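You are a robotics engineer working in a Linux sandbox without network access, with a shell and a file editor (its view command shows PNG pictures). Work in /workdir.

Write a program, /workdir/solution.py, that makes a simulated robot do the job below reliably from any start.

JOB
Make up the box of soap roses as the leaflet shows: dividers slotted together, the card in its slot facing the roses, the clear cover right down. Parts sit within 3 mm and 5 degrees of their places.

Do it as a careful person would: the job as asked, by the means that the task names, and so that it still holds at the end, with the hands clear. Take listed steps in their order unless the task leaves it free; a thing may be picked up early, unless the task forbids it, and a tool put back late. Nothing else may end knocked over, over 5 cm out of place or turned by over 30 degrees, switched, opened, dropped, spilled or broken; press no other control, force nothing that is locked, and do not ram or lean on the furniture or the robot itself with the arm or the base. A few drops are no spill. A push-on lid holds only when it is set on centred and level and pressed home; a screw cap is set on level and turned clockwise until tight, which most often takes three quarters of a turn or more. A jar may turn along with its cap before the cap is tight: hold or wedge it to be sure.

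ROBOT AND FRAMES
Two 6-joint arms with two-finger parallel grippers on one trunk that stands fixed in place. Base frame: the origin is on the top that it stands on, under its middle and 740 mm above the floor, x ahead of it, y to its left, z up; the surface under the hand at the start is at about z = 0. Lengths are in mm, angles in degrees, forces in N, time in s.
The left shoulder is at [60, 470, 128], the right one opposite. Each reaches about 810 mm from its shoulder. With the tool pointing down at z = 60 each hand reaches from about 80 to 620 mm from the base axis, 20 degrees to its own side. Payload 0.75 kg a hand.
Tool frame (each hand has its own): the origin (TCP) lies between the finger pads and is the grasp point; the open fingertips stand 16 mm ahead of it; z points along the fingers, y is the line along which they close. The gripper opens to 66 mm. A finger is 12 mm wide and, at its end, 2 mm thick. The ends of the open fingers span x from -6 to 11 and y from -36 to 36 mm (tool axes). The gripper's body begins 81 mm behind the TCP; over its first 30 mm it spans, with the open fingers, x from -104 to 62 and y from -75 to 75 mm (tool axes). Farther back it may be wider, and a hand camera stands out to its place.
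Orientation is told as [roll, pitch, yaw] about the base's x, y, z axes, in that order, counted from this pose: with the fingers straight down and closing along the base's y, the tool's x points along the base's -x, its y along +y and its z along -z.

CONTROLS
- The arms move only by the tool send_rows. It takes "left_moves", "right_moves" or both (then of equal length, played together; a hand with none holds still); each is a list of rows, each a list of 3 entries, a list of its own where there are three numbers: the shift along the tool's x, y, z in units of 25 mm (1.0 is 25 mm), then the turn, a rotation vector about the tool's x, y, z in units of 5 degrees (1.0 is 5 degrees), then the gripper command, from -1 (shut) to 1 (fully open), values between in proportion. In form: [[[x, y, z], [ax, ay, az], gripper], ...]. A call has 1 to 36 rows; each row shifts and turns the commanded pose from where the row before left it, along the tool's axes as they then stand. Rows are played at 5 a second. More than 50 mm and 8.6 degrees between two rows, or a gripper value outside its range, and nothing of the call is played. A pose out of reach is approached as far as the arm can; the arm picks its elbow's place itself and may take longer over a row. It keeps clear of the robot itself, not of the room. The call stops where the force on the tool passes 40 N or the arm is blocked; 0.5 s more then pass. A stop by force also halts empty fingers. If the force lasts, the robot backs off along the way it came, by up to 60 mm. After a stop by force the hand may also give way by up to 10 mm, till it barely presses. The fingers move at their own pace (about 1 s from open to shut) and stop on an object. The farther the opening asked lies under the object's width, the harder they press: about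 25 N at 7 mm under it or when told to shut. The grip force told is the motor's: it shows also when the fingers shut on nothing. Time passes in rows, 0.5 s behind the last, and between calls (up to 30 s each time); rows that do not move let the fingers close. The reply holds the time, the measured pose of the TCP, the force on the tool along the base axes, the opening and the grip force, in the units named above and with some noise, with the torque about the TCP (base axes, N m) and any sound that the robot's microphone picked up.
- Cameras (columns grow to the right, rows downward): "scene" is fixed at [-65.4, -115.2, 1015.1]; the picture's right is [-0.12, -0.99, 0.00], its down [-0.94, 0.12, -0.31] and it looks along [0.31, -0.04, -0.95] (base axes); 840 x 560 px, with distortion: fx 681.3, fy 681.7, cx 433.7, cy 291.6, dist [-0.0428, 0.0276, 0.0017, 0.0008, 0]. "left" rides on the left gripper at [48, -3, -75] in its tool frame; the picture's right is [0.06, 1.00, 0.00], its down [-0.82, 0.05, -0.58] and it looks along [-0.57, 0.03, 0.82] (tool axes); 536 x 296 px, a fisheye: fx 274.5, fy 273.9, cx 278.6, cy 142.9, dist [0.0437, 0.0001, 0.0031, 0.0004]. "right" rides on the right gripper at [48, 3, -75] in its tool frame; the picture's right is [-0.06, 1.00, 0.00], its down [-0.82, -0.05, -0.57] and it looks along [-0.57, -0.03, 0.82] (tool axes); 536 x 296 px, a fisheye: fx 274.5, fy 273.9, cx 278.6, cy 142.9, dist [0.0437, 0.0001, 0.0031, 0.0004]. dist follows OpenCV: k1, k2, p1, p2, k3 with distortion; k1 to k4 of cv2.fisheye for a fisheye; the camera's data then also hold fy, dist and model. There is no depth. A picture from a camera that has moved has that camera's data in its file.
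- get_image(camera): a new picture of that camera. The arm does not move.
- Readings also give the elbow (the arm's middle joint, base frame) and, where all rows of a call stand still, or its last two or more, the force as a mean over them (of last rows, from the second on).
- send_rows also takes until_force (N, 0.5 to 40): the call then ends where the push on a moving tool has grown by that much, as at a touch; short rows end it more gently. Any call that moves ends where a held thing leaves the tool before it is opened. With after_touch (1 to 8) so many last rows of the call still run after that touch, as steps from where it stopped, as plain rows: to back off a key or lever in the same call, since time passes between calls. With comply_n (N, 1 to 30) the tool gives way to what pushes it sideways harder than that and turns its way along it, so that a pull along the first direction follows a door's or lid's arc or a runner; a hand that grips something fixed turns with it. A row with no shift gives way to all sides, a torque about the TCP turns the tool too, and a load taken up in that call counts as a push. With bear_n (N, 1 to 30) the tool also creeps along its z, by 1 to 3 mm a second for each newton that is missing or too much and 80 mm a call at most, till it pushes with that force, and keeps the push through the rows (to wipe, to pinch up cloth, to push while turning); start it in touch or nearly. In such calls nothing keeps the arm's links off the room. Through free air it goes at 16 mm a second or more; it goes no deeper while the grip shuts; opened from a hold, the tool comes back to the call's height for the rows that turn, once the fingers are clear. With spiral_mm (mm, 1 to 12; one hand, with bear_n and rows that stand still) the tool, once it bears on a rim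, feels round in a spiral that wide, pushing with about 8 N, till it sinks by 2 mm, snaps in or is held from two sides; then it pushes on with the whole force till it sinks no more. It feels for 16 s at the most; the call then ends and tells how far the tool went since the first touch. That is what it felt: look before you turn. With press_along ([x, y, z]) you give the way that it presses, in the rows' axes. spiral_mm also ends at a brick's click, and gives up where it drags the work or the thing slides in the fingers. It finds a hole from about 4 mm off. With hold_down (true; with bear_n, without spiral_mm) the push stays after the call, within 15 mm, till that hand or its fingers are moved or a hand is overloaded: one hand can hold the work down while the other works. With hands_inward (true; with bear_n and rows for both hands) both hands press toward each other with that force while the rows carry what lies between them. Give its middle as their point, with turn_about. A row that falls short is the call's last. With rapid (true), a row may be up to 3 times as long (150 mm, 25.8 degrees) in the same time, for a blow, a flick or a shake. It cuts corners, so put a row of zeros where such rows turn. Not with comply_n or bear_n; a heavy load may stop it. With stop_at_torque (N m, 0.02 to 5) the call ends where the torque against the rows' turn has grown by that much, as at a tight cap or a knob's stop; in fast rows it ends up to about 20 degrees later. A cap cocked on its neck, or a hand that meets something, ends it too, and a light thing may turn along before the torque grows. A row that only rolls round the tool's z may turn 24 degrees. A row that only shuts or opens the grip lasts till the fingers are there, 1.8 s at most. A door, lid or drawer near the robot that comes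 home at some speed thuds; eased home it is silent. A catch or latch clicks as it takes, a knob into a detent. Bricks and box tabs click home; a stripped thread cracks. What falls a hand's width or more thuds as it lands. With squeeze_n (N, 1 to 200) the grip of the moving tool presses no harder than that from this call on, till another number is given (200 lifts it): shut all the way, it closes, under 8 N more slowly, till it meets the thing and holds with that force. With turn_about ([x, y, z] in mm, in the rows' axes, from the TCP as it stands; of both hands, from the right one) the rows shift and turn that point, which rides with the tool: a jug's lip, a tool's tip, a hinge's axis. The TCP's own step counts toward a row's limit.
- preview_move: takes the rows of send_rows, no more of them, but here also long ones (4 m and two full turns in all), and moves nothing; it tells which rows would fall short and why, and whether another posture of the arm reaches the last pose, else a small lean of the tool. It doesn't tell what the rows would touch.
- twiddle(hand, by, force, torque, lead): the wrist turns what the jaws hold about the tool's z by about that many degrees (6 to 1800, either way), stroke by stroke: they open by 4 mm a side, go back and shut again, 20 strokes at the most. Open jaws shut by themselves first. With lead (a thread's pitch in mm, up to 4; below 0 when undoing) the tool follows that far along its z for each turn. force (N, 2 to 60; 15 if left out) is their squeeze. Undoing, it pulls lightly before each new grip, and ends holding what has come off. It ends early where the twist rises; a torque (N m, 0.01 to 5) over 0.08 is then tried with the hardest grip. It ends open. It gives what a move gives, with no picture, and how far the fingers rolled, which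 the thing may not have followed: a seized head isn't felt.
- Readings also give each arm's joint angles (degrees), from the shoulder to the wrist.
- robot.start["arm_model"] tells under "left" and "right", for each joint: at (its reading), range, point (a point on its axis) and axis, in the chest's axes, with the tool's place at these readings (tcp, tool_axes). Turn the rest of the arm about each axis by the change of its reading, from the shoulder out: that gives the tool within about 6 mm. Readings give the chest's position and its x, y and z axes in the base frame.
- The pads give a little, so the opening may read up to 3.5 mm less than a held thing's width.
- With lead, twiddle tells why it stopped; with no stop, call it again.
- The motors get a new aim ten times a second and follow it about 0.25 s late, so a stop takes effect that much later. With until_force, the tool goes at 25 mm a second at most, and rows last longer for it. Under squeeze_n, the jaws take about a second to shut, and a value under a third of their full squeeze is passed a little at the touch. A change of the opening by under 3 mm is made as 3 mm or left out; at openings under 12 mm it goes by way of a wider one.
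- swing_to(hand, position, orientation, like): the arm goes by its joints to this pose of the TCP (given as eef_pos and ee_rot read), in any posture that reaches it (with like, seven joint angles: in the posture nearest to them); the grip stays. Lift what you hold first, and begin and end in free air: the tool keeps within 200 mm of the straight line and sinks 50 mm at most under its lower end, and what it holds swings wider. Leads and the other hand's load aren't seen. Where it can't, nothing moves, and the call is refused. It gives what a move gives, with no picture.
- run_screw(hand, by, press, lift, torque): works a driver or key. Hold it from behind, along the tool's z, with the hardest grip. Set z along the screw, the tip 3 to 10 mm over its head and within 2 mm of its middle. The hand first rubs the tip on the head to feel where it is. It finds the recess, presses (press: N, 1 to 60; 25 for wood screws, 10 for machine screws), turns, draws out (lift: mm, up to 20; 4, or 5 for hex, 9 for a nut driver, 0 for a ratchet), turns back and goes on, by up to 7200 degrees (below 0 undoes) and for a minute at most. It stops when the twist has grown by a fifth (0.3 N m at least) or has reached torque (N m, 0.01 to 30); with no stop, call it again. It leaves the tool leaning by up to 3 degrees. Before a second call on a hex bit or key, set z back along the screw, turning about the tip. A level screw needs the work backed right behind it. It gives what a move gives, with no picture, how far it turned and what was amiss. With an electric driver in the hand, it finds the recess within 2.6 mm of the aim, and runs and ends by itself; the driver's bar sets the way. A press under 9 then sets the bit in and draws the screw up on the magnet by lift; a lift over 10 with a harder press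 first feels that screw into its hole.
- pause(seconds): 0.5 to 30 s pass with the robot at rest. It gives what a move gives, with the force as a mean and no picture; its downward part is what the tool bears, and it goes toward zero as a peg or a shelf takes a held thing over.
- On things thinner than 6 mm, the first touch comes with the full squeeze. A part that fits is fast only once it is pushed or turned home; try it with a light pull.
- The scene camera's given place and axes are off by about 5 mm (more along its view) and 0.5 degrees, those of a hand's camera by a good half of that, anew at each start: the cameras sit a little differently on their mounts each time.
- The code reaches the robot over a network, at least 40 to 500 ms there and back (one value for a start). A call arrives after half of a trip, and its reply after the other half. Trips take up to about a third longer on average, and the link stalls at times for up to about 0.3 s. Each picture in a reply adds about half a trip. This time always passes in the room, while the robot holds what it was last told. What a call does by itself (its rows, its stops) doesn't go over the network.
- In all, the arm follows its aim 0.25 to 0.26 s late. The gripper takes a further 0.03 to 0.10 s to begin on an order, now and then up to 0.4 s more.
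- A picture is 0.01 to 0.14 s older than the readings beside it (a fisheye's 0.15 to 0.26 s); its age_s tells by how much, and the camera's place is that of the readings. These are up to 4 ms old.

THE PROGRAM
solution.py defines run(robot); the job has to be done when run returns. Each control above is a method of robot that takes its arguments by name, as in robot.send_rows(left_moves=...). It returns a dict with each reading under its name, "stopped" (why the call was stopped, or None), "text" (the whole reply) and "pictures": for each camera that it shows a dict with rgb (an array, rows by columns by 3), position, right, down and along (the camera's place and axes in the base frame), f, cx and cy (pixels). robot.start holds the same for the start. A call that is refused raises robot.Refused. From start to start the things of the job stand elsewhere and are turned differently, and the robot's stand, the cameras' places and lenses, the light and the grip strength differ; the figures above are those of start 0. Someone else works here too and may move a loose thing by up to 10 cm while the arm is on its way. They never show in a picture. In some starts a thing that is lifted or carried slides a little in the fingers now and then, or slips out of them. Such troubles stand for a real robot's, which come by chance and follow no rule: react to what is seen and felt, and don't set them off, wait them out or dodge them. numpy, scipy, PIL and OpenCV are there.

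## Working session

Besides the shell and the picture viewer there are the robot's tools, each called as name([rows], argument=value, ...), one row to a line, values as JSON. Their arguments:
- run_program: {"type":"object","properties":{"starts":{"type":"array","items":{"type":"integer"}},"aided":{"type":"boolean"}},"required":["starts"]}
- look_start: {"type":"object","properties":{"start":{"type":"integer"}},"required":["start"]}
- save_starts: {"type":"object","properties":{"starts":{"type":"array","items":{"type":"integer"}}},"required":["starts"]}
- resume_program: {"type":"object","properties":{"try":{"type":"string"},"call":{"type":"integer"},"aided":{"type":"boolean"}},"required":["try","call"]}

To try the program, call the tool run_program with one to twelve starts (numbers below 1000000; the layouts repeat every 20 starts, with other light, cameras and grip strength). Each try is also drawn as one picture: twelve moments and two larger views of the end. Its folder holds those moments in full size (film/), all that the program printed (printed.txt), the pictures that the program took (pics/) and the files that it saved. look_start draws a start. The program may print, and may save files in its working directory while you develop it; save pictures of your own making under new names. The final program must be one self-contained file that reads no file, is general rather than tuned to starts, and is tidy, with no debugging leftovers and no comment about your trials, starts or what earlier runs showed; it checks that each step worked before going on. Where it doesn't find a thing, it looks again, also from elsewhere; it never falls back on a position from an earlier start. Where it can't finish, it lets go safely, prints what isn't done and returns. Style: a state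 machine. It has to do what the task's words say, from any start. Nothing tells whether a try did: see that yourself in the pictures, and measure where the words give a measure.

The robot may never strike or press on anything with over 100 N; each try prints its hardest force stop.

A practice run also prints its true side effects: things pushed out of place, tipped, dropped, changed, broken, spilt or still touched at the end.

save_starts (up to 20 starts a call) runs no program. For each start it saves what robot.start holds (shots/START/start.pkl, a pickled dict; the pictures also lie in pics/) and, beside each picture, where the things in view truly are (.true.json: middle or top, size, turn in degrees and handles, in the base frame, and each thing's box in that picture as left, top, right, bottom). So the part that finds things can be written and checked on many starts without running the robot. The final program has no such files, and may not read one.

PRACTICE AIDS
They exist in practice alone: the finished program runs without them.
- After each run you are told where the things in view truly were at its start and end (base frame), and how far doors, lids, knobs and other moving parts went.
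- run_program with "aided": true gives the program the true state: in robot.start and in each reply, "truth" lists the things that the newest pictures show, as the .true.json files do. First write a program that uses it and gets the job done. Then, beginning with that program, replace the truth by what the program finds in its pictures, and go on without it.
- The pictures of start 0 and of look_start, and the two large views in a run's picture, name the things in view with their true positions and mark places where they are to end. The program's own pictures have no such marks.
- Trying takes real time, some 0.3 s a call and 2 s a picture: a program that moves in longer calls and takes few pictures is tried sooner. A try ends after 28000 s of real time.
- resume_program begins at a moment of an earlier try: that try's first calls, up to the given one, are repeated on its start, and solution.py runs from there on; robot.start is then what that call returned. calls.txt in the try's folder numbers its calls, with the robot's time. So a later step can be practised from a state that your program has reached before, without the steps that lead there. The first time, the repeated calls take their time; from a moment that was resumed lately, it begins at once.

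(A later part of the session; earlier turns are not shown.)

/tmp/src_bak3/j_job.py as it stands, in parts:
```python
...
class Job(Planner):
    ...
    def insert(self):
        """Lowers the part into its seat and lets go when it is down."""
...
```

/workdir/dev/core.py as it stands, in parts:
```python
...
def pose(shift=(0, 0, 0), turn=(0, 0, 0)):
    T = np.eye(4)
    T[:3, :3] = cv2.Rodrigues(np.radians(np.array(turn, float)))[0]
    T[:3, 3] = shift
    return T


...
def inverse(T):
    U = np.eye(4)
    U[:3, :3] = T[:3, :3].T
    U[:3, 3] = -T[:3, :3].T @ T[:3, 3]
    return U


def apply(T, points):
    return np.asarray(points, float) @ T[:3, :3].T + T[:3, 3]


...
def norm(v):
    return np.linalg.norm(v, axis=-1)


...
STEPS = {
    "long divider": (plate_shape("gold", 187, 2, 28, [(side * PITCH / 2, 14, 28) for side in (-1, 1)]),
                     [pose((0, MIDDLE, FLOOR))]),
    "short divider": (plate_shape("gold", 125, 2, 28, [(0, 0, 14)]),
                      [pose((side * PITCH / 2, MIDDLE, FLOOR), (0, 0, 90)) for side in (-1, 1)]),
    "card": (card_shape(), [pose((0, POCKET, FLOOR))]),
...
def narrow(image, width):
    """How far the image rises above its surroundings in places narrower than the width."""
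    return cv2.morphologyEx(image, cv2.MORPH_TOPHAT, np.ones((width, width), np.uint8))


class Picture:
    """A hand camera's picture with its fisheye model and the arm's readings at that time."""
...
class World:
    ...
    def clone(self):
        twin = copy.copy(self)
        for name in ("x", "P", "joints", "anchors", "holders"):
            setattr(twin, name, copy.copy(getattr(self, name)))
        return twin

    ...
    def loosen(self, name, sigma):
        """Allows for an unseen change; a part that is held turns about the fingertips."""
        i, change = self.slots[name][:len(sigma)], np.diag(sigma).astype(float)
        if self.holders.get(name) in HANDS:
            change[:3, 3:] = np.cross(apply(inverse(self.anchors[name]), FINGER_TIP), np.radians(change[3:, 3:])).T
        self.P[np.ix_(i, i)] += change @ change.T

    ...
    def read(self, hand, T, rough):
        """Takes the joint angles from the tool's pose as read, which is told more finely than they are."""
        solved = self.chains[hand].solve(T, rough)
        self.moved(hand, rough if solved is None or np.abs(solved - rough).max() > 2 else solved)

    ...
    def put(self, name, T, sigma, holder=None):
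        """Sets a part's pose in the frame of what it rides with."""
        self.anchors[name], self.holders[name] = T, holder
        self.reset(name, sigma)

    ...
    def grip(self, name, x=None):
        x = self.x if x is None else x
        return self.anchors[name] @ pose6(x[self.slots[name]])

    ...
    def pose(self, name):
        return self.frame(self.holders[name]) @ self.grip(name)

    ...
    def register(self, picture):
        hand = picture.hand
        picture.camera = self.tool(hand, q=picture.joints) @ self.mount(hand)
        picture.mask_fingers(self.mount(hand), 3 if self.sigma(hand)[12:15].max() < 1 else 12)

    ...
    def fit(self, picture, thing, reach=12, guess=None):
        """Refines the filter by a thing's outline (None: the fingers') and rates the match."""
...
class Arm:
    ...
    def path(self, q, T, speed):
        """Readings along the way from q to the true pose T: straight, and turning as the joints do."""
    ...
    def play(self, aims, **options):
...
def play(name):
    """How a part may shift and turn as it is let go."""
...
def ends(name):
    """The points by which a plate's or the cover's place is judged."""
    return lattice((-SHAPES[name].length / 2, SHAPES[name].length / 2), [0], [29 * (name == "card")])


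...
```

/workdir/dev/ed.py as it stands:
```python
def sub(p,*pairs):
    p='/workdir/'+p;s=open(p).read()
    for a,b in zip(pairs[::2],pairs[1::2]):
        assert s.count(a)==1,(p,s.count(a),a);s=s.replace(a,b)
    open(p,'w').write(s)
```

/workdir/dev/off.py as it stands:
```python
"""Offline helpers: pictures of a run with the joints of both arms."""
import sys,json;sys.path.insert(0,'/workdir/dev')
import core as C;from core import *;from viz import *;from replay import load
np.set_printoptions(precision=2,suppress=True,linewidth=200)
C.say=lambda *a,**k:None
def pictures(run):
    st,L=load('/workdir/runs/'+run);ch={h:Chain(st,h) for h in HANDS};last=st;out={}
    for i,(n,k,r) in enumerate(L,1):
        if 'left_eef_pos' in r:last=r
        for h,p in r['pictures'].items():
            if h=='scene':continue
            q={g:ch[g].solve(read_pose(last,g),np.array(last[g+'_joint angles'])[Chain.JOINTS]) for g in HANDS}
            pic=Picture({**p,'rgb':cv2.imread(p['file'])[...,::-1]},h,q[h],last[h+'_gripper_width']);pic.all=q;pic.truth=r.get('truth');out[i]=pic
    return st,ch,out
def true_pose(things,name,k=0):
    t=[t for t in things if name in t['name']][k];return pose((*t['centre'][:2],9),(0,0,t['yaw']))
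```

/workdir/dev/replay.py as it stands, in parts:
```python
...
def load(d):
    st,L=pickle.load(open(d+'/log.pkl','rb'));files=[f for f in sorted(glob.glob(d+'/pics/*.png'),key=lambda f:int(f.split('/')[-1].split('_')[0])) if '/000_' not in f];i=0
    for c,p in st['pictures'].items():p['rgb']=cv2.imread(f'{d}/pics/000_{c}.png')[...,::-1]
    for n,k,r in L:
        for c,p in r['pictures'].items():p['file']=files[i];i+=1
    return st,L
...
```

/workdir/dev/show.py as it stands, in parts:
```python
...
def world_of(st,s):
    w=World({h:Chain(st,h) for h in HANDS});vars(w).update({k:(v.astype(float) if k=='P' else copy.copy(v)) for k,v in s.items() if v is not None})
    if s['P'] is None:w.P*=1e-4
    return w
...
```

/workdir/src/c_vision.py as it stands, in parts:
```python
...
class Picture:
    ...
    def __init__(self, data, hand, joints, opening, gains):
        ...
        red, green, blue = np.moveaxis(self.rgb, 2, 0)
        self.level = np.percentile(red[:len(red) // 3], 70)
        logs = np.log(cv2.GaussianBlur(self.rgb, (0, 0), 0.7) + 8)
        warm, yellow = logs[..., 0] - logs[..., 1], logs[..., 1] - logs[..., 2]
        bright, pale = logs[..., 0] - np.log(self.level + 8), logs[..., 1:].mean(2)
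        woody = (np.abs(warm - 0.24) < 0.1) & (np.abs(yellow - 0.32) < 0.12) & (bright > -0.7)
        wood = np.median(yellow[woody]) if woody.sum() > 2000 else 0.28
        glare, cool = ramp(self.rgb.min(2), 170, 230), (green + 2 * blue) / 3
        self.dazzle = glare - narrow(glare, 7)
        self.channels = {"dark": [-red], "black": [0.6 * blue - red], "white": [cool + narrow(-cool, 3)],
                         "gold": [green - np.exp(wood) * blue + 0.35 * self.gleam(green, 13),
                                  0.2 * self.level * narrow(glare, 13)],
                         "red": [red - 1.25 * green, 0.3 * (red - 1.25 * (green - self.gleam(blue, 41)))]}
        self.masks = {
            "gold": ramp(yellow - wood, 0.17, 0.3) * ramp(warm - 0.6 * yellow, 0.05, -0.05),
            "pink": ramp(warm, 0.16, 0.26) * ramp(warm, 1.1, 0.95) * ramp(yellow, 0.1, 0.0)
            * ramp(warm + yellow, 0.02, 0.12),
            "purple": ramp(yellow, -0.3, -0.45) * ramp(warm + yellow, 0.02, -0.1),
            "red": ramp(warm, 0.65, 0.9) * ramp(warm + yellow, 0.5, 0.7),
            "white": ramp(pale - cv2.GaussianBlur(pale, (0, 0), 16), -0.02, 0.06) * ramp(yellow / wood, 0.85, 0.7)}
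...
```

```bash
cd /workdir && cat src/g_bench.py
```

```text
# ---------------------------------------------------------------- moving about the bench

PARKED = {"left": tool_pose((210, 340, 250), -20), "right": tool_pose((240, -430, 260), 20)}
SIGHT = 28.0        # the angle from the tool's axis at which the camera sees most between the fingers
ALL_ROUND = np.arange(0, 360, 30)
LANES = ((0, 500), (0, 370), (230, 370))    # ranges of x to travel in: free, off the leaflet, off the trunk too
MARGIN = 22.0       # the gap to be kept round a travelling hand


class Bench:
    """Moves one arm at a time, clear of all that is known to stand on the bench."""

    def __init__(self, robot):
        self.world = World({hand: Chain(robot.start, hand) for hand in HANDS})
        self.arms = {hand: Arm(robot, self.world, hand) for hand in HANDS}
        self.parked = set()
        self.unknown = TALLEST      # below this height there may be things that the filter does not hold
        self.board = pose((425, 0, BOARD_TOP), (0, 0, -90))     # a safe guess till it has been seen
        self.clips = []             # the poses and shapes of the plates that stood in the board's clips
        self.unrest = 0.0           # after a trouble, other views and grips than the handiest get their turn
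        self.dice = np.random.default_rng(0)

    def before_leaflet(self, points):
        """How far the points are from where the leaflet may lean back behind the board."""
        return LEAFLET_FOOT + LEAFLET_SLOPE * points[:, 2] - apply(inverse(self.board), points)[:, 1]

    def on_board(self, points):
        """How far the points are inside the board's edge."""
        local = apply(inverse(self.board), points)[..., :2]
        return np.minimum(local - BOARD_LOW, BOARD_HIGH - local).min(-1)

    def held(self, hand):
        return next((name for name, holder in self.world.holders.items() if holder == hand), None)

    def open_if_empty(self, arm):
        """Has an empty hand open as it next moves, so that its camera sees between the fingers."""
        if not self.held(arm.hand):
            arm.jaws = FULL_OPENING

    def gauge(self, arm, skip=(), load=True):
        """A function that gives the least gap round the hand for a pose of the tool and an opening."""
        world, held = self.world, self.held(arm.hand)
        solids = [(inverse(world.pose(name)), SHAPES[name]) for name in world.anchors
                  if name not in skip and name != held]
        solids += [(inverse(world.tool(hand)), HAND_SHAPE) for hand in HANDS if hand not in (arm.hand, *skip)]
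        carried = apply(world.grip(held), SHAPES[held].underside()) if held and load else np.empty((0, 3))

        def gap(T, opening):
            points = apply(T, np.r_[hand_points(opening), carried])
            x, y, z = points.T
            gaps = [z - self.unknown, self.before_leaflet(points), np.hypot(x, y) - np.where(z < 90, 55, 32)]
            gaps += [shape.distance(apply(U, points)) for U, shape in solids if norm(apply(U, T[:3, 3])) < 380]
            return min(g.min() for g in gaps)
        return gap

    @staticmethod
    def strain(arm, T):
        """How awkward a pose is for the arm; infinite if it cannot hold it."""
        q = arm.posture(T)
        if q is None:
            return np.inf
        return (np.maximum(0, [(55 - q[2]) / 14, (35 - q[4]) / 12, (abs(q[5]) - 145) / 12]) ** 2).sum()

    def take_turn(self, hand):
        """Parks the other arm, and gives the arm that is to move."""
        self.park(OTHER[hand])
        return self.arms[hand]

    def park(self, hand):
        if hand not in self.parked:
            self.travel(self.arms[hand], PARKED[hand], least=0)
            self.parked.add(hand)

    @staticmethod
    def above(arm, T, height, lane=(0, np.inf)):
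        """T brought up to the height and into a range of x, and in towards the shoulder if need be."""
        U = pose((np.clip(T[0, 3], *lane) - T[0, 3], 0, max(0, height - T[2, 3]))) @ T
        inward = unit(arm.chain.shoulder[:2] - U[:2, 3])
        poses = (pose((*inward * back, 0)) @ U for back in range(0, 81, 10))
        return next((V for V in poses if arm.posture(V) is not None), None)

    def route(self, arm, T, least):
        """The lowest way up, across and down that leaves a margin all round, or else the least gap."""
        here, gap, opening = arm.tool, self.gauge(arm), max(arm.opening, arm.jaws)
        if norm(T[:2, 3] - here[:2, 3]) < 12 and norm(difference(T, here)[3:]) < 6:
            return [T]
        routes = []
        for height, lane in itertools.product(range(90, 271, 30), LANES):
            stops = ((here, LANES[0]), (here, lane), (T, lane), (T, LANES[0]))
            way = [self.above(arm, U, height, limits) for U, limits in stops]
            if any(U is None for U in way):
                continue
            steps = [arm.posture(way[0])]
            for U in way[1:]:
                steps += arm.path(steps[-1], U, FAST)
            room = min(gap(self.world.tool(arm.hand, q=q), opening) for q in steps)
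            if room > MARGIN:
                return way + [T]
            routes.append((room, way + [T]))
        room, way = max(routes, key=lambda route: route[0], default=(-1, None))
        if room < least:
            raise OutOfReach(f"the {arm.hand} hand has no free way to {np.rint(T[:3, 3])}")
        return way

    def travel(self, arm, T, least=5):
        way = self.route(arm, T, least)
        self.parked.discard(arm.hand)
        stopped = arm.move(*[U for U, V in zip(way, way[1:]) if norm(difference(U, V)) > 1], T)
        if stopped:
            raise Trouble(f"the {arm.hand} arm stopped on its way: {stopped}")

    def veiled(self, point, eye):
        """Whether the cover, where it waits on the table, stands in the line of sight to a point beside it."""
        if "cover" not in self.world.anchors or self.world.holders["cover"]:
            return False
        gaps = SHAPES["cover"].distance(apply(inverse(self.world.pose("cover")), np.linspace(point, eye, 20)))
        return gaps[0] > 0 > gaps.min()

    def view_poses(self, arm, point, distance, slant, yaws, margin):
        """Poses from which the camera sees the point at about that slant from the vertical, the handiest first."""
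        gap, options = self.gauge(arm), []
        for farther in (0, 50, 110):
            sight = arm.chain.mount[:3, 3] + (distance + farther) * apply(turn(y=-SIGHT), (0, 0, 1))
            for yaw, extra in itertools.product(yaws, range(-12 * (slant > 30), max(25, 60 - slant), 12)):
                T = tool_pose(point, yaw, slant + extra - SIGHT) @ pose(-sight)
                swing = abs(wrap(heading(T) - heading(arm.tool)))
                cost = self.strain(arm, T) + abs(extra) / 8 + farther / 25 + swing / 120
                cost += 1.5 * self.veiled(point, apply(T, arm.chain.mount[:3, 3]))
                options.append((cost + self.unrest * self.dice.uniform(-1, 1), T))
            options.sort(key=lambda option: option[0])
            while options and options[0][0] < (np.inf if farther > 100 else 2 + farther / 25):
                _, T = options.pop(0)
                if gap(T, FULL_OPENING) > margin:
                    yield T

    def aim_camera(self, arm, point, distance, slant, yaws, margin=MARGIN):
        self.open_if_empty(arm)
        for T in itertools.islice(self.view_poses(arm, point, distance, slant, yaws, margin), 10):
            with contextlib.suppress(OutOfReach):
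                return self.travel(arm, T, least=8)
        raise OutOfReach(f"the {arm.hand} camera cannot get a view of {np.rint(point)}")
```

View /workdir/dev/a.png

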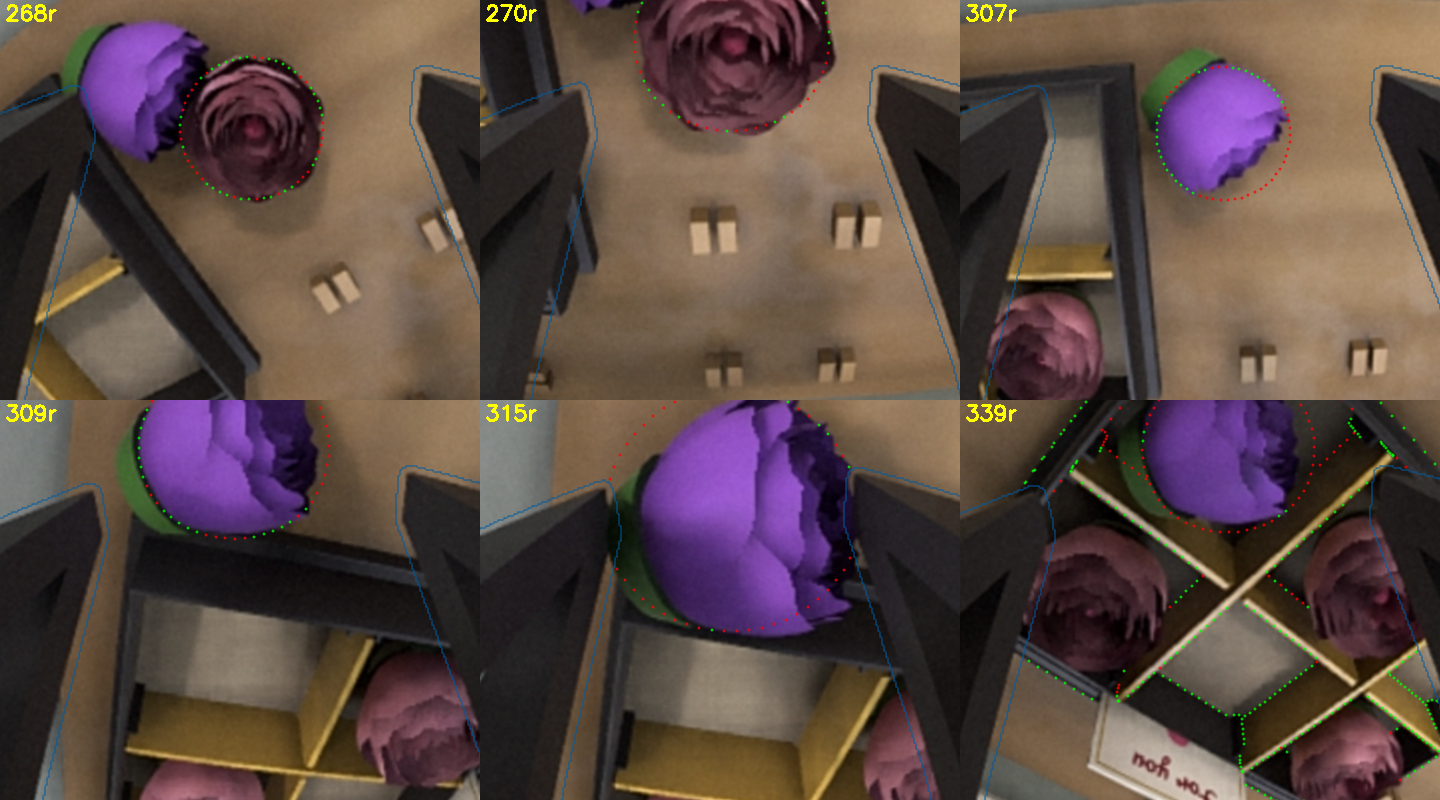

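```bash
cd /workdir && export OMP_NUM_THREADS=1 OPENBLAS_NUM_THREADS=1; cp -r src /tmp/src_bak9; cat dev/core.py dev/off.py | head -60; cat > dev/t55.py <<'EOF'
"""collects the card checks of aided runs: /tmp/cards.pkl"""
import sys;sys.path.insert(0,'/workdir/dev')
from show import *
import glob,pickle,re,os
out=[]
for d in sorted(glob.glob('/workdir/runs/02[0-9]_*')):
    if not os.path.exists(d+'/snaps.pkl'):continue
    txt=open(d+'/debug.txt').read()
    calls=[(int(a),float(b)) for a,b in re.findall(r'\[(\d+)\] misfit card ([\d.]+)',txt)]
    if not calls:continue
    st,L=load(d)
    if not st.get('truth'):continue
    snaps=pickle.load(open(d+'/snaps.pkl','rb'))
    for c,m in calls:
        lo=max(int(a) for a in re.findall(r'\[(\d+)\] == check',txt) if int(a)<=c)
        pre=[s for s in snaps if s[0]=='post' and s[4]=='tray' and lo<s[1]<=c]
        T=L[c-1][2].get('truth') or []
        tr=[t for t in T if t['name']=='gift tray'];cd=[t for t in T if 'card' in t['name']]
        if not(tr and cd):continue
        true=apply(inverse(pose((*tr[0]['centre'][:2],9),(0,0,tr[0]['yaw']))),cd[0]['centre'])
        first=pre[0][1]
        for s in {s[1]:s for s in pre if s[1]>first}.values():
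            t=s[3][0];p=L[t[0]-1][2]['pictures'][t[1]]
            out.append(dict(run=d[14:],call=s[1],m=m,true=true,tilt=cd[0]['tilt'],st={k:v for k,v in st.items() if k!='pictures'}|{'pictures':st['pictures']},s=s[2],t=t,p=p))
pickle.dump(out,open('/tmp/cards.pkl','wb'));print(len(out))
for o in out:
    if o['m']>3:print(o['run'],o['call'],o['m'],o['true'].round(1),o['tilt'])
EOF
python dev/t55.py
```

```text
"""Makes up the box of soap roses: dividers, card, roses and cover, in the leaflet's order.

The arms' readings are off by degrees, so every hand-camera picture is fitted to edge models of
the fingers and the parts. One Kalman filter holds the arms' errors and the parts' poses.
Lengths are in mm and angles in degrees; a pose is a 4 x 4 matrix.
"""
import collections
import contextlib
import copy
import itertools
from dataclasses import dataclass

import cv2
import numpy as np
from scipy.ndimage import map_coordinates

HANDS = ("left", "right")
OTHER = {"left": "right", "right": "left"}


class Trouble(Exception):
    """A step did not work out as planned."""


class OutOfReach(Trouble):
    """An arm cannot get to where it is wanted."""


class Lost(Trouble):
    """A thing is not where it should be."""

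    def __init__(self, name):
        super().__init__(f"the {name} is not where it should be")
        self.name = name


# ---------------------------------------------------------------- poses

def pose(shift=(0, 0, 0), turn=(0, 0, 0)):
    T = np.eye(4)
    T[:3, :3] = cv2.Rodrigues(np.radians(np.array(turn, float)))[0]
    T[:3, 3] = shift
    return T


def pose6(v):
    return pose(v[:3], v[3:6])


def turn(x=0.0, y=0.0, z=0.0):
    return pose(turn=(0, 0, z)) @ pose(turn=(0, y, 0)) @ pose(turn=(x, 0, 0))


def inverse(T):
    U = np.eye(4)
    U[:3, :3] = T[:3, :3].T
    U[:3, 3] = -T[:3, :3].T @ T[:3, 3]
    return U


107
020_start27 209 3.42 [ 2.1 64.  39. ] 0
021_start54 175 3.43 [ 1.2 66.2 39. ] 4
022_start80 186 3.17 [ 0.9 64.  39. ] 0
023_start94 283 8.51 [-0.4 63.1 39. ] 0
023_start94 319 12.89 [-0.4 63.1 39. ] 0
029_start314 248 6.95 [ 0. 64. 39.] 0
029_start314 286 7.68 [ 0.9 63.5 39. ] 0
029_start314 346 3.5 [ 0.9 63.5 39. ] 0
029_start314 348 3.5 [ 0.9 63.5 39. ] 0
029_start314 384 11.93 [ 0. 64. 39.] 0
```

```bash
cd /workdir && export OMP_NUM_THREADS=1 OPENBLAS_NUM_THREADS=1; cat dev/off.py | head -20; cat > dev/t56.py <<'EOF'
"""card checks with variants of the white channel"""
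import sys;sys.path.insert(0,'/workdir/dev')
from show import *
import pickle
O=pickle.load(open('/tmp/cards.pkl','rb'))
def variant(p,v):
    red,green,blue=np.moveaxis(p.rgb,2,0);cool=(green+2*blue)/3
    base=cool+narrow(-cool,3)
    if v==1:p.channels['white']=[base,-0.5*base]
    if v==2:p.channels['white']=[base,-0.8*base]
    if v==3:p.channels['white']=[base,1.5*(blue-0.7*red)]
    if v==4:
        r=red+narrow(-red,3);p.channels['white']=[base,-0.6*r]
    if v==5:
        r=red+narrow(-red,3);p.channels['white']=[base,-0.6*r,cool]
    if v==6:
        r=red+narrow(-red,3);p.channels['white']=[base,-r]
def trial(o,v):
    w=world_of(o['st'],o['s']);p=Picture({**o['p'],'rgb':cv2.imread(o['p']['file'])[...,::-1]},*(o['t']+(np.ones(3),))[1:5]);variant(p,v)
    seat=STEPS['card'][1][0];w.put('card',seat,play('card')*1.3,'tray');w.register(p)
    res=[]
    for scale in (1,4):
        t=w.clone()
        if scale>1:t.loosen('card',play('card')*4);t.loosen(p.hand,np.full(6,.25))
        f=t.fit(p,'card',16+2*scale)
        if f.there:break
    T=t.grip('card');c=apply(T,(0,0,29))
    m=norm((apply(T,ends('card'))-apply(seat,ends('card')))*(1.8,.9,1)).max()
    return f,scale,c-o['true'],m
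for v in map(int,sys.argv[1:]):
    R=[trial(o,v) for o in O];ok=[r for r in R if r[0].there]
    e=np.array([r[2][:2] for r in ok])
    print('variant',v,'true',len(ok),'/',len(R),'x4',sum(r[1]>1 for r in ok),'rms',np.sqrt((e**2).mean(0)).round(2),'share %.2f'%np.mean([r[0].matched[0]/r[0].expected[0] for r in R]),'xshare %.2f'%np.mean([r[0].matched[1]/r[0].expected[1] for r in R]))
    for o,r in zip(O,R):
        if not r[0].there or r[1]>1 or r[3]>3.0 or abs(r[2][0])>2:print('   ',o['run'],o['call'],r[0],r[1],r[2].round(1),'misfit %.1f'%r[3],o['true'].round(1),o['tilt'])
EOF
python dev/t56.py 0 1 3 > /tmp/o1 & python dev/t56.py 4 5 6 > /tmp/o2; wait; cat /tmp/o1 /tmp/o2
```

```text
"""Offline helpers: pictures of a run with the joints of both arms."""
import sys,json;sys.path.insert(0,'/workdir/dev')
import core as C;from core import *;from viz import *;from replay import load
np.set_printoptions(precision=2,suppress=True,linewidth=200)
C.say=lambda *a,**k:None
def pictures(run):
    st,L=load('/workdir/runs/'+run);ch={h:Chain(st,h) for h in HANDS};last=st;out={}
    for i,(n,k,r) in enumerate(L,1):
        if 'left_eef_pos' in r:last=r
        for h,p in r['pictures'].items():
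            if h=='scene':continue
            q={g:ch[g].solve(read_pose(last,g),np.array(last[g+'_joint angles'])[Chain.JOINTS]) for g in HANDS}
            pic=Picture({**p,'rgb':cv2.imread(p['file'])[...,::-1]},h,q[h],last[h+'_gripper_width']);pic.all=q;pic.truth=r.get('truth');out[i]=pic
    return st,ch,out
def true_pose(things,name,k=0):
    t=[t for t in things if name in t['name']][k];return pose((*t['centre'][:2],9),(0,0,t['yaw']))
variant 0 true 95 / 107 x4 6 rms [1.39 0.57] share 0.83 xshare 0.76
    020_start27 209 58/58 22/22 36/36 1 [-0.5 -0.1  0.5] misfit 3.0 [ 2.1 64.  39. ] 0
    020_start41 201 38/62 6/22 32/40 4 [-1.8  0.4  0.5] misfit 5.7 [-1.3 63.8 39. ] 0
    021_start64 178 55/58 19/21 36/37 1 [-1.2 -1.9  0.5] misfit 3.0 [ 1.6 69.  39. ] 3
    021_start74 202 51/63 19/24 32/39 1 [-0.8  1.   0.5] misfit 3.5 [ 0.1 66.2 39. ] 4
    022_start90 238 31/62 4/23 27/39 4 [0.6 0.2 0.5] misfit 1.4 [-0.  64.5 39. ] 0
    023_start101 203 31/62 4/22 27/40 4 [-1.7 -0.1  0.4] misfit 1.5 [ 1.1 65.3 39. ] 4
    023_start101 205 37/70 8/37 29/33 4 [-0.8  0.4  0.4] misfit 1.8 [ 1.1 65.3 39. ] 4
    023_start91 192 32/58 7/20 25/38 4 [-0.2  1.1  0.4] misfit 1.4 [ 0.5 64.2 39. ] 0
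    023_start94 283 34/61 10/24 24/37 4 [-4.2  1.2  0.4] misfit 8.3 [-0.4 63.1 39. ] 0
    023_start94 319 37/58 12/22 25/36 4 [-6.8  0.2  0.5] misfit 13.1 [-0.4 63.1 39. ] 0
    023_start94 358 32/59 8/24 24/35 4 [-7.1  0.5  0.5] misfit 11.0 [ 0.9 63.5 39. ] 0
    023_start94 360 37/68 7/36 30/32 4 [-0.8  0.1  0.5] misfit 0.5 [ 0.9 63.5 39. ] 0
    024_start110 209 32/62 5/23 27/39 4 [-1.  -0.5  0.5] misfit 2.1 [-0.1 65.1 39. ] 1
    024_start111 207 28/58 5/22 23/36 4 [0.5 0.  0.5] misfit 1.8 [-1.5 64.1 39. ] 0
    024_start111 209 36/68 6/36 30/32 4 [0.9 0.4 0.5] misfit 1.2 [-1.5 64.1 39. ] 0
    029_start314 248 33/58 8/22 25/36 1 [-3.9  0.4  0.5] misfit 7.1 [ 0. 64. 39.] 0
    029_start314 286 37/59 13/24 24/35 4 [-5.2  0.6  0.5] misfit 7.7 [ 0.9 63.5 39. ] 0
    029_start314 346 41/82 13/49 28/33 4 [-1.4 -0.3  0.5] misfit 1.2 [ 0.9 63.5 39. ] 0
    029_start314 348 54/84 23/48 31/36 1 [1.  0.5 0.5] misfit 3.4 [ 0.9 63.5 39. ] 0
    029_start314 384 39/58 14/22 25/36 4 [-6.7  0.8  0.5] misfit 12.0 [ 0. 64. 39.] 0
    029_start321 198 26/58 3/22 23/36 4 [-0.2  0.2  0.5] misfit 1.7 [-0.  65.3 39. ] 2
    029_start321 200 28/68 4/37 24/31 4 [-0.2 -0.1  0.4] misfit 1.3 [-0.  65.3 39. ] 2
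    029_start321 202 36/65 7/24 29/41 4 [ 0.3 -0.7  0.5] misfit 0.8 [-0.  65.3 39. ] 2
variant 1 true 106 / 107 x4 0 rms [0.73 0.54] share 0.89 xshare 0.84
    020_start27 209 58/58 22/22 36/36 1 [-0.5 -0.1  0.5] misfit 3.0 [ 2.1 64.  39. ] 0
    020_start41 201 38/58 11/21 27/37 1 [2.2 0.2 0.5] misfit 1.5 [-1.3 63.8 39. ] 0
    021_start64 178 55/58 19/21 36/37 1 [-1.2 -1.9  0.5] misfit 3.0 [ 1.6 69.  39. ] 3
    021_start74 202 51/63 20/24 31/39 1 [-0.8  0.9  0.5] misfit 3.5 [ 0.1 66.2 39. ] 4
    023_start101 203 45/62 15/22 30/40 1 [0.3 0.6 0.4] misfit 3.1 [ 1.1 65.3 39. ] 4
    024_start111 207 28/58 5/22 23/36 4 [ 0.5 -0.1  0.5] misfit 1.7 [-1.5 64.1 39. ] 0
    024_start111 211 37/58 9/20 28/38 1 [-0.4 -0.   0.5] misfit 3.5 [-1.5 64.1 39. ] 0
    029_start312 199 43/58 15/21 28/37 1 [2.3 0.9 0.5] misfit 1.2 [-1.6 63.3 39. ] 0
variant 3 true 103 / 107 x4 3 rms [0.85 0.61] share 0.86 xshare 0.81
    020_start27 209 58/58 22/22 36/36 1 [-0.5 -0.1  0.5] misfit 3.0 [ 2.1 64.  39. ] 0
    020_start41 201 37/58 7/20 30/38 1 [-0.9  0.9  0.5] misfit 4.1 [-1.3 63.8 39. ] 0
    021_start64 178 56/58 19/21 37/37 1 [-1.2 -1.9  0.5] misfit 3.0 [ 1.6 69.  39. ] 3
    021_start74 202 56/63 23/24 33/39 1 [-0.7  0.8  0.4] misfit 3.4 [ 0.1 66.2 39. ] 4
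    022_start90 238 37/62 9/22 28/40 4 [ 4.  -0.7  0.5] misfit 7.1 [-0.  64.5 39. ] 0
    023_start101 203 37/60 5/22 32/38 1 [-2.7  1.3  0.5] misfit 3.8 [ 1.1 65.3 39. ] 4
    023_start94 360 37/68 7/36 30/32 4 [-0.8 -0.1  0.5] misfit 0.6 [ 0.9 63.5 39. ] 0
    024_start110 209 32/62 8/22 24/40 4 [3.6 0.3 0.5] misfit 6.4 [-0.1 65.1 39. ] 1
    024_start111 209 38/68 8/36 30/32 4 [1.8 1.6 0.4] misfit 1.8 [-1.5 64.1 39. ] 0
    029_start314 346 54/82 26/48 28/34 4 [3.5 0.6 0.5] misfit 7.9 [ 0.9 63.5 39. ] 0
    029_start314 348 68/84 37/48 31/36 1 [0.9 0.5 0.5] misfit 3.3 [ 0.9 63.5 39. ] 0
    029_start321 198 27/58 4/22 23/36 4 [-0.   0.1  0.5] misfit 1.5 [-0.  65.3 39. ] 2
    029_start321 200 30/68 8/37 22/31 4 [-3.3  0.2  0.4] misfit 6.2 [-0.  65.3 39. ] 2
variant 4 true 107 / 107 x4 1 rms [0.72 0.56] share 0.90 xshare 0.86
    020_start27 209 58/58 22/22 36/36 1 [-0.5 -0.1  0.5] misfit 3.0 [ 2.1 64.  39. ] 0
    020_start41 201 36/58 7/20 29/38 4 [1.1 1.7 0.4] misfit 1.6 [-1.3 63.8 39. ] 0
    021_start64 178 56/58 19/21 37/37 1 [-1.1 -1.9  0.5] misfit 3.0 [ 1.6 69.  39. ] 3
    021_start74 202 51/63 20/24 31/39 1 [-0.8  0.9  0.5] misfit 3.5 [ 0.1 66.2 39. ] 4
    024_start111 211 48/58 16/20 32/38 1 [-0.2  0.   0.5] misfit 3.1 [-1.5 64.1 39. ] 0
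    029_start312 199 50/58 18/21 32/37 1 [2.2 0.8 0.5] misfit 1.1 [-1.6 63.3 39. ] 0
    029_start330 219 45/60 13/22 32/38 1 [1.4 0.1 0.5] misfit 4.6 [ 1.1 64.5 39. ] 0
variant 5 true 107 / 107 x4 1 rms [0.94 0.64] share 0.90 xshare 0.87
    020_start27 209 58/58 22/22 36/36 1 [-0.5 -0.1  0.5] misfit 3.0 [ 2.1 64.  39. ] 0
    020_start41 201 43/58 11/19 32/39 4 [6.6 3.7 0.4] misfit 10.1 [-1.3 63.8 39. ] 0
    021_start64 178 56/58 19/21 37/37 1 [-1.2 -1.9  0.5] misfit 3.0 [ 1.6 69.  39. ] 3
    021_start74 202 53/63 21/24 32/39 1 [-0.8  0.7  0.4] misfit 3.2 [ 0.1 66.2 39. ] 4
    024_start111 211 48/58 15/20 33/38 1 [-0.2 -0.   0.5] misfit 3.1 [-1.5 64.1 39. ] 0
    029_start312 199 50/58 18/21 32/37 1 [2.2 0.8 0.5] misfit 1.1 [-1.6 63.3 39. ] 0
variant 6 true 107 / 107 x4 0 rms [0.7  0.68] share 0.90 xshare 0.87
    020_start27 209 58/58 22/22 36/36 1 [-0.5 -0.1  0.5] misfit 3.0 [ 2.1 64.  39. ] 0
    021_start54 175 46/58 17/22 29/36 1 [ 0.4 -1.   0.5] misfit 3.0 [ 1.2 66.2 39. ] 4
    021_start61 186 56/64 19/23 37/41 1 [1.9 0.1 0.4] misfit 4.5 [ 0.4 65.9 39. ] 4
    021_start74 202 40/63 13/24 27/39 1 [1.4 0.3 0.4] misfit 3.6 [ 0.1 66.2 39. ] 4
    023_start92 212 46/60 14/22 32/38 1 [1.6 0.2 0.5] misfit 3.5 [ 0.3 63.9 39. ] 0
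    029_start330 219 46/60 14/22 32/38 1 [1.4 0.1 0.5] misfit 4.6 [ 1.1 64.5 39. ] 0
```

```bash
cd /workdir && export OMP_NUM_THREADS=1 OPENBLAS_NUM_THREADS=1; cat dev/t42.py; cat dev/build.py; ls -la dev/core.py
```

```text
"""NAME=card; passive replay of a part's stage with the present code: python dev/t33.py [opts] RUNGLOB..."""
import sys;sys.path.insert(0,'/workdir/dev')
from show import *
import pickle,glob,os,re
N=os.environ.get('NAME','card');MID={'cover':43.5,'card':29}.get(N,14)
class Fake(Lookout):
    def __init__(s,w):s.world=w
def joints_at(st,L,ch,c):
    last=next(r for n,k,r in L[:c][::-1] if 'left_eef_pos' in r)
    return {g:ch[g].solve(read_pose(last,g),np.array(last[g+'_joint angles'])[Chain.JOINTS]) for g in HANDS}
def prepare(d):
    f='/tmp/cov_'+N.replace(' ','')+os.path.basename(d)+'.pkl'
    st,L=load(d);S=[s for s in pickle.load(open(d+'/snaps.pkl','rb')) if s[0]=='post']
    k=next((i for i,s in enumerate(S) if s[4]==N and s[2]['holders'].get(N) in HANDS),None)
    if k is None:return None
    w=world_of(st,S[k][2])
    if os.path.exists(f):w.P=pickle.load(open(f,'rb'))
    else:
        T=[s for s in S[:k] if s[4]=='tray'];T=T[:14]+T[14:][:-8:3]+T[14:][-8:];v=world_of(st,T[0][2]);v.P*=0
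        for h in HANDS:v.loosen(h,ARM_SIGMA*np.r_[[1]*12,[.03]*3,[1]*9]);v.loosen(h+' play',JOINT_NOISE)
        v.loosen('tray',STANDING*10)
        for s in T:
            P=v.P;v=world_of(st,s[2]);v.P=P
            for h in HANDS:v.loosen(h,np.full(len(ARM_SIGMA),ARM_DRIFT*14)[:6])
            v.loosen('tray',STANDING*.5);v.fit(picture_of(L,s[3][0]),'tray',3)
        w.P=v.P;pickle.dump(w.P,open(f,'wb'))
    steps=[];state=None
    for line in open(d+'/debug.txt'):
        if m:=re.match(r'\[\d+\] == (\w+)',line):state=m[1]
        if (m:=re.match(r'\[(\d+)\] sight '+N+r' \[(.*?)\] (\S+) r(\S+) p(\S+) true \[(.*?)\] (\S+) t(\S+)',line)) and state!='check':
            c=int(m[1]);tags=list({s[3][0][0]:s[3][0] for s in S if s[1]==c}.values())
            steps.append((state,c,tags,np.array(m[6].split(),float),float(m[7]),float(m[8])))
        elif steps and state in('check','finish'):break
    return st,L,w,S[k],steps
def play_run(d,hook=None,most=6):
    r=prepare(d)
    if r is None:return
    st,L,w,s0,steps=r;f=Fake(w);hand=w.holders[N];out=[]
    w.put(N,w.anchors[N],C.slack(N)*.4,hand);f.confirm([picture_of(L,s0[3][0])],N)
    for state,c,tags,true,yaw,tilt in steps[:most]:
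        for h,q in joints_at(st,L,w.chains,c).items():w.moved(h,q)
        ps=[picture_of(L,t) for t in tags];log=[]
        C.say=lambda *a,**k:log.append(a[2:]) if a[0]=='confirm' else None
        a=f.confirm(ps,'tray',C.NUDGE*(1 if state=='slide_in' else .3));b=f.confirm(ps,N,C.slack(N)*{'carry':1,'line_up':.3}.get(state,.5))
        U=inverse(w.pose('tray'))@w.pose(N);e=np.r_[apply(U,(0,0,MID))-true,wrap(heading(U)-yaw,180),np.degrees(np.arccos(min(1,U[2,2])))-tilt,np.degrees(inverse(w.grip(N))[1,2])]
        out.append((state,c,e,a,b,log,w.x[w.slots[N]].copy()))
        if hook:hook(d,state,c,w,ps)
    return out
if __name__=='__main__':
    from multiprocessing import Pool
    for a in sys.argv[1:]:
        if '=' in a:exec(a,vars(C))
    ds=sorted(d for a in sys.argv[1:] if '=' not in a and a!='v' for d in glob.glob('/workdir/runs/'+a))
    E={};R=[]
    for d,out in zip(ds,Pool(2).map(play_run,ds,1)):
        if not out:continue
        if 'v' in sys.argv:print(f'{os.path.basename(d):12}','|'.join(''.join(f'{v:5.1f}' for v in e)+('' if a else 'T')+('' if b else 'C') for s,c,e,a,b,_,_ in out[:4]))
        for s,c,e,a,b,log,g in out:
            E.setdefault(s,[]).append(e)
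            R.extend([(l[1].matched+(-3,4,4))/np.maximum(l[1].expected,1),l[1].expected,k] for k,l in zip((0,1),(log[0],log[-1])))
            if not(a and b) or len(log)>2:print('   ',os.path.basename(d),c,log)
    for s,e in E.items():print(s,len(e),'rms',np.sqrt(np.mean(np.square(e),0)),'max',np.abs(e).max(0))
    for k in (0,1):print(k,'ratio',np.percentile([r[0] for r in R if r[2]==k],[0,5,50],axis=0).T.ravel(),'exp',np.percentile([r[1][0] for r in R if r[2]==k],[0,5,50]))
import glob,sys,re
src=''.join(open(f).read() for f in sorted(glob.glob('/workdir/src/*.py')))
open('/workdir/dev/core.py','w').write(src)
if sys.argv[1:]==['final']:
    out=''.join(l for l in src.splitlines(True) if not l.rstrip().endswith('#D'))
    out=re.sub(r'\n{4,}','\n\n\n',out);open('/workdir/solution.py','w').write(out)
elif len(sys.argv)>1:
    extra=''.join('\n\n'+open('/workdir/dev/'+f).read() for f in sys.argv[1:])
    open('/workdir/solution.py','w').write(src+extra)
-rw-r--r-- 1 agent agent 97965 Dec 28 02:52 dev/core.py
```

```bash
cd /workdir && export OMP_NUM_THREADS=1 OPENBLAS_NUM_THREADS=1; cat > dev/t57.py <<'EOF'
"""card checks where the seat is taken to be elsewhere: a wrong place must not pass as a good one"""
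import sys;sys.argv,V=sys.argv[:1],sys.argv[1:];sys.path.insert(0,'/workdir/dev')
from t56 import *
for v in map(int,V):
  for sh in ((0,-5,0),(0,5,0),(0,0,-6),(6,0,0),(0,25,0),(0,0,-20)):
    n=0;bad=0
    for o in O[::2]:
        w=world_of(o['st'],o['s']);p=Picture({**o['p'],'rgb':cv2.imread(o['p']['file'])[...,::-1]},*(o['t']+(np.ones(3),))[1:5]);variant(p,v)
        seat=pose((*o['true'][:2],10.5))@pose(sh);w.put('card',seat,play('card')*1.3,'tray');w.register(p)
        for scale in (1,4):
            t=w.clone()
            if scale>1:t.loosen('card',play('card')*4);t.loosen(p.hand,np.full(6,.25))
            f=t.fit(p,'card',16+2*scale)
            if f.there:break
        m=norm((apply(t.grip('card'),ends('card'))-apply(seat,ends('card')))*(1.8,.9,1)).max()
        n+=1;bad+=bool(f.there and m<3.2)
    print(v,sh,'passed wrongly',bad,'/',n)
EOF
python dev/t57.py 0 > /tmp/o1 & python dev/t57.py 1 > /tmp/o2; wait; cat /tmp/o1 /tmp/o2
```

```text
0 (0, -5, 0) passed wrongly 5 / 54
0 (0, 5, 0) passed wrongly 19 / 54
0 (0, 0, -6) passed wrongly 19 / 54
0 (6, 0, 0) passed wrongly 0 / 54
0 (0, 25, 0) passed wrongly 0 / 54
0 (0, 0, -20) passed wrongly 21 / 54
1 (0, -5, 0) passed wrongly 7 / 54
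1 (0, 5, 0) passed wrongly 23 / 54
1 (0, 0, -6) passed wrongly 21 / 54
1 (6, 0, 0) passed wrongly 0 / 54
1 (0, 25, 0) passed wrongly 0 / 54
1 (0, 0, -20) passed wrongly 20 / 54
```

```bash
cd /workdir && export OMP_NUM_THREADS=1 OPENBLAS_NUM_THREADS=1; timeout 280 python dev/t42.py '027_*' '029_*' '024_*' 2>&1 | tail -12 | cut -c1-220; python - <<'EOF'
import sys;sys.path.insert(0,'dev')
from ed import sub
sub('src/c_vision.py','''        self.dazzle = glare - narrow(glare, 7)
        self.channels = {"dark": [-red], "black": [0.6 * blue - red], "white": [cool + narrow(-cool, 3)],
''','''        self.dazzle = glare - narrow(glare, 7)
        blank = cool + narrow(-cool, 3)     # the card without its print; in shade it is darker than what is behind it
        self.channels = {"dark": [-red], "black": [0.6 * blue - red], "white": [blank, -0.5 * blank],
''')
EOF
python dev/build.py; echo NEW; timeout 280 python dev/t42.py '027_*' '029_*' '024_*' 2>&1 | tail -12 | cut -c1-220
```

```text
carry 36 rms [0.7  0.66 1.08 0.47 0.46 0.2 ] max [1.47 1.63 2.32 1.08 1.1  0.34]
line_up 36 rms [0.69 0.59 0.87 0.5  0.8  0.26] max [1.21 1.35 2.39 1.15 2.44 0.48]
slide_in 72 rms [0.78 0.89 1.08 0.64 0.58 0.27] max [1.68 2.44 2.45 1.41 1.62 0.5 ]
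0 ratio [0.82 0.86 0.93 0.68 0.9  0.96 0.84 0.87 0.95] exp [165.   175.19 357.88]
1 ratio [0.57 0.69 0.94 0.52 0.71 1.04 0.71 0.81 1.04] exp [ 41.  52. 122.]
NEW
carry 36 rms [0.67 0.65 1.07 0.47 0.59 0.2 ] max [1.47 1.63 2.32 1.08 1.96 0.34]
line_up 36 rms [0.67 0.59 0.86 0.49 0.83 0.26] max [1.19 1.35 2.4  1.15 1.98 0.48]
slide_in 72 rms [0.77 0.88 1.07 0.63 0.59 0.26] max [1.68 2.44 2.45 1.42 1.6  0.5 ]
0 ratio [0.82 0.86 0.93 0.68 0.9  0.96 0.84 0.87 0.95] exp [165.   175.19 358.  ]
1 ratio [0.66 0.73 0.95 0.65 0.74 1.04 0.75 0.83 1.04] exp [ 41.  52. 122.]
```

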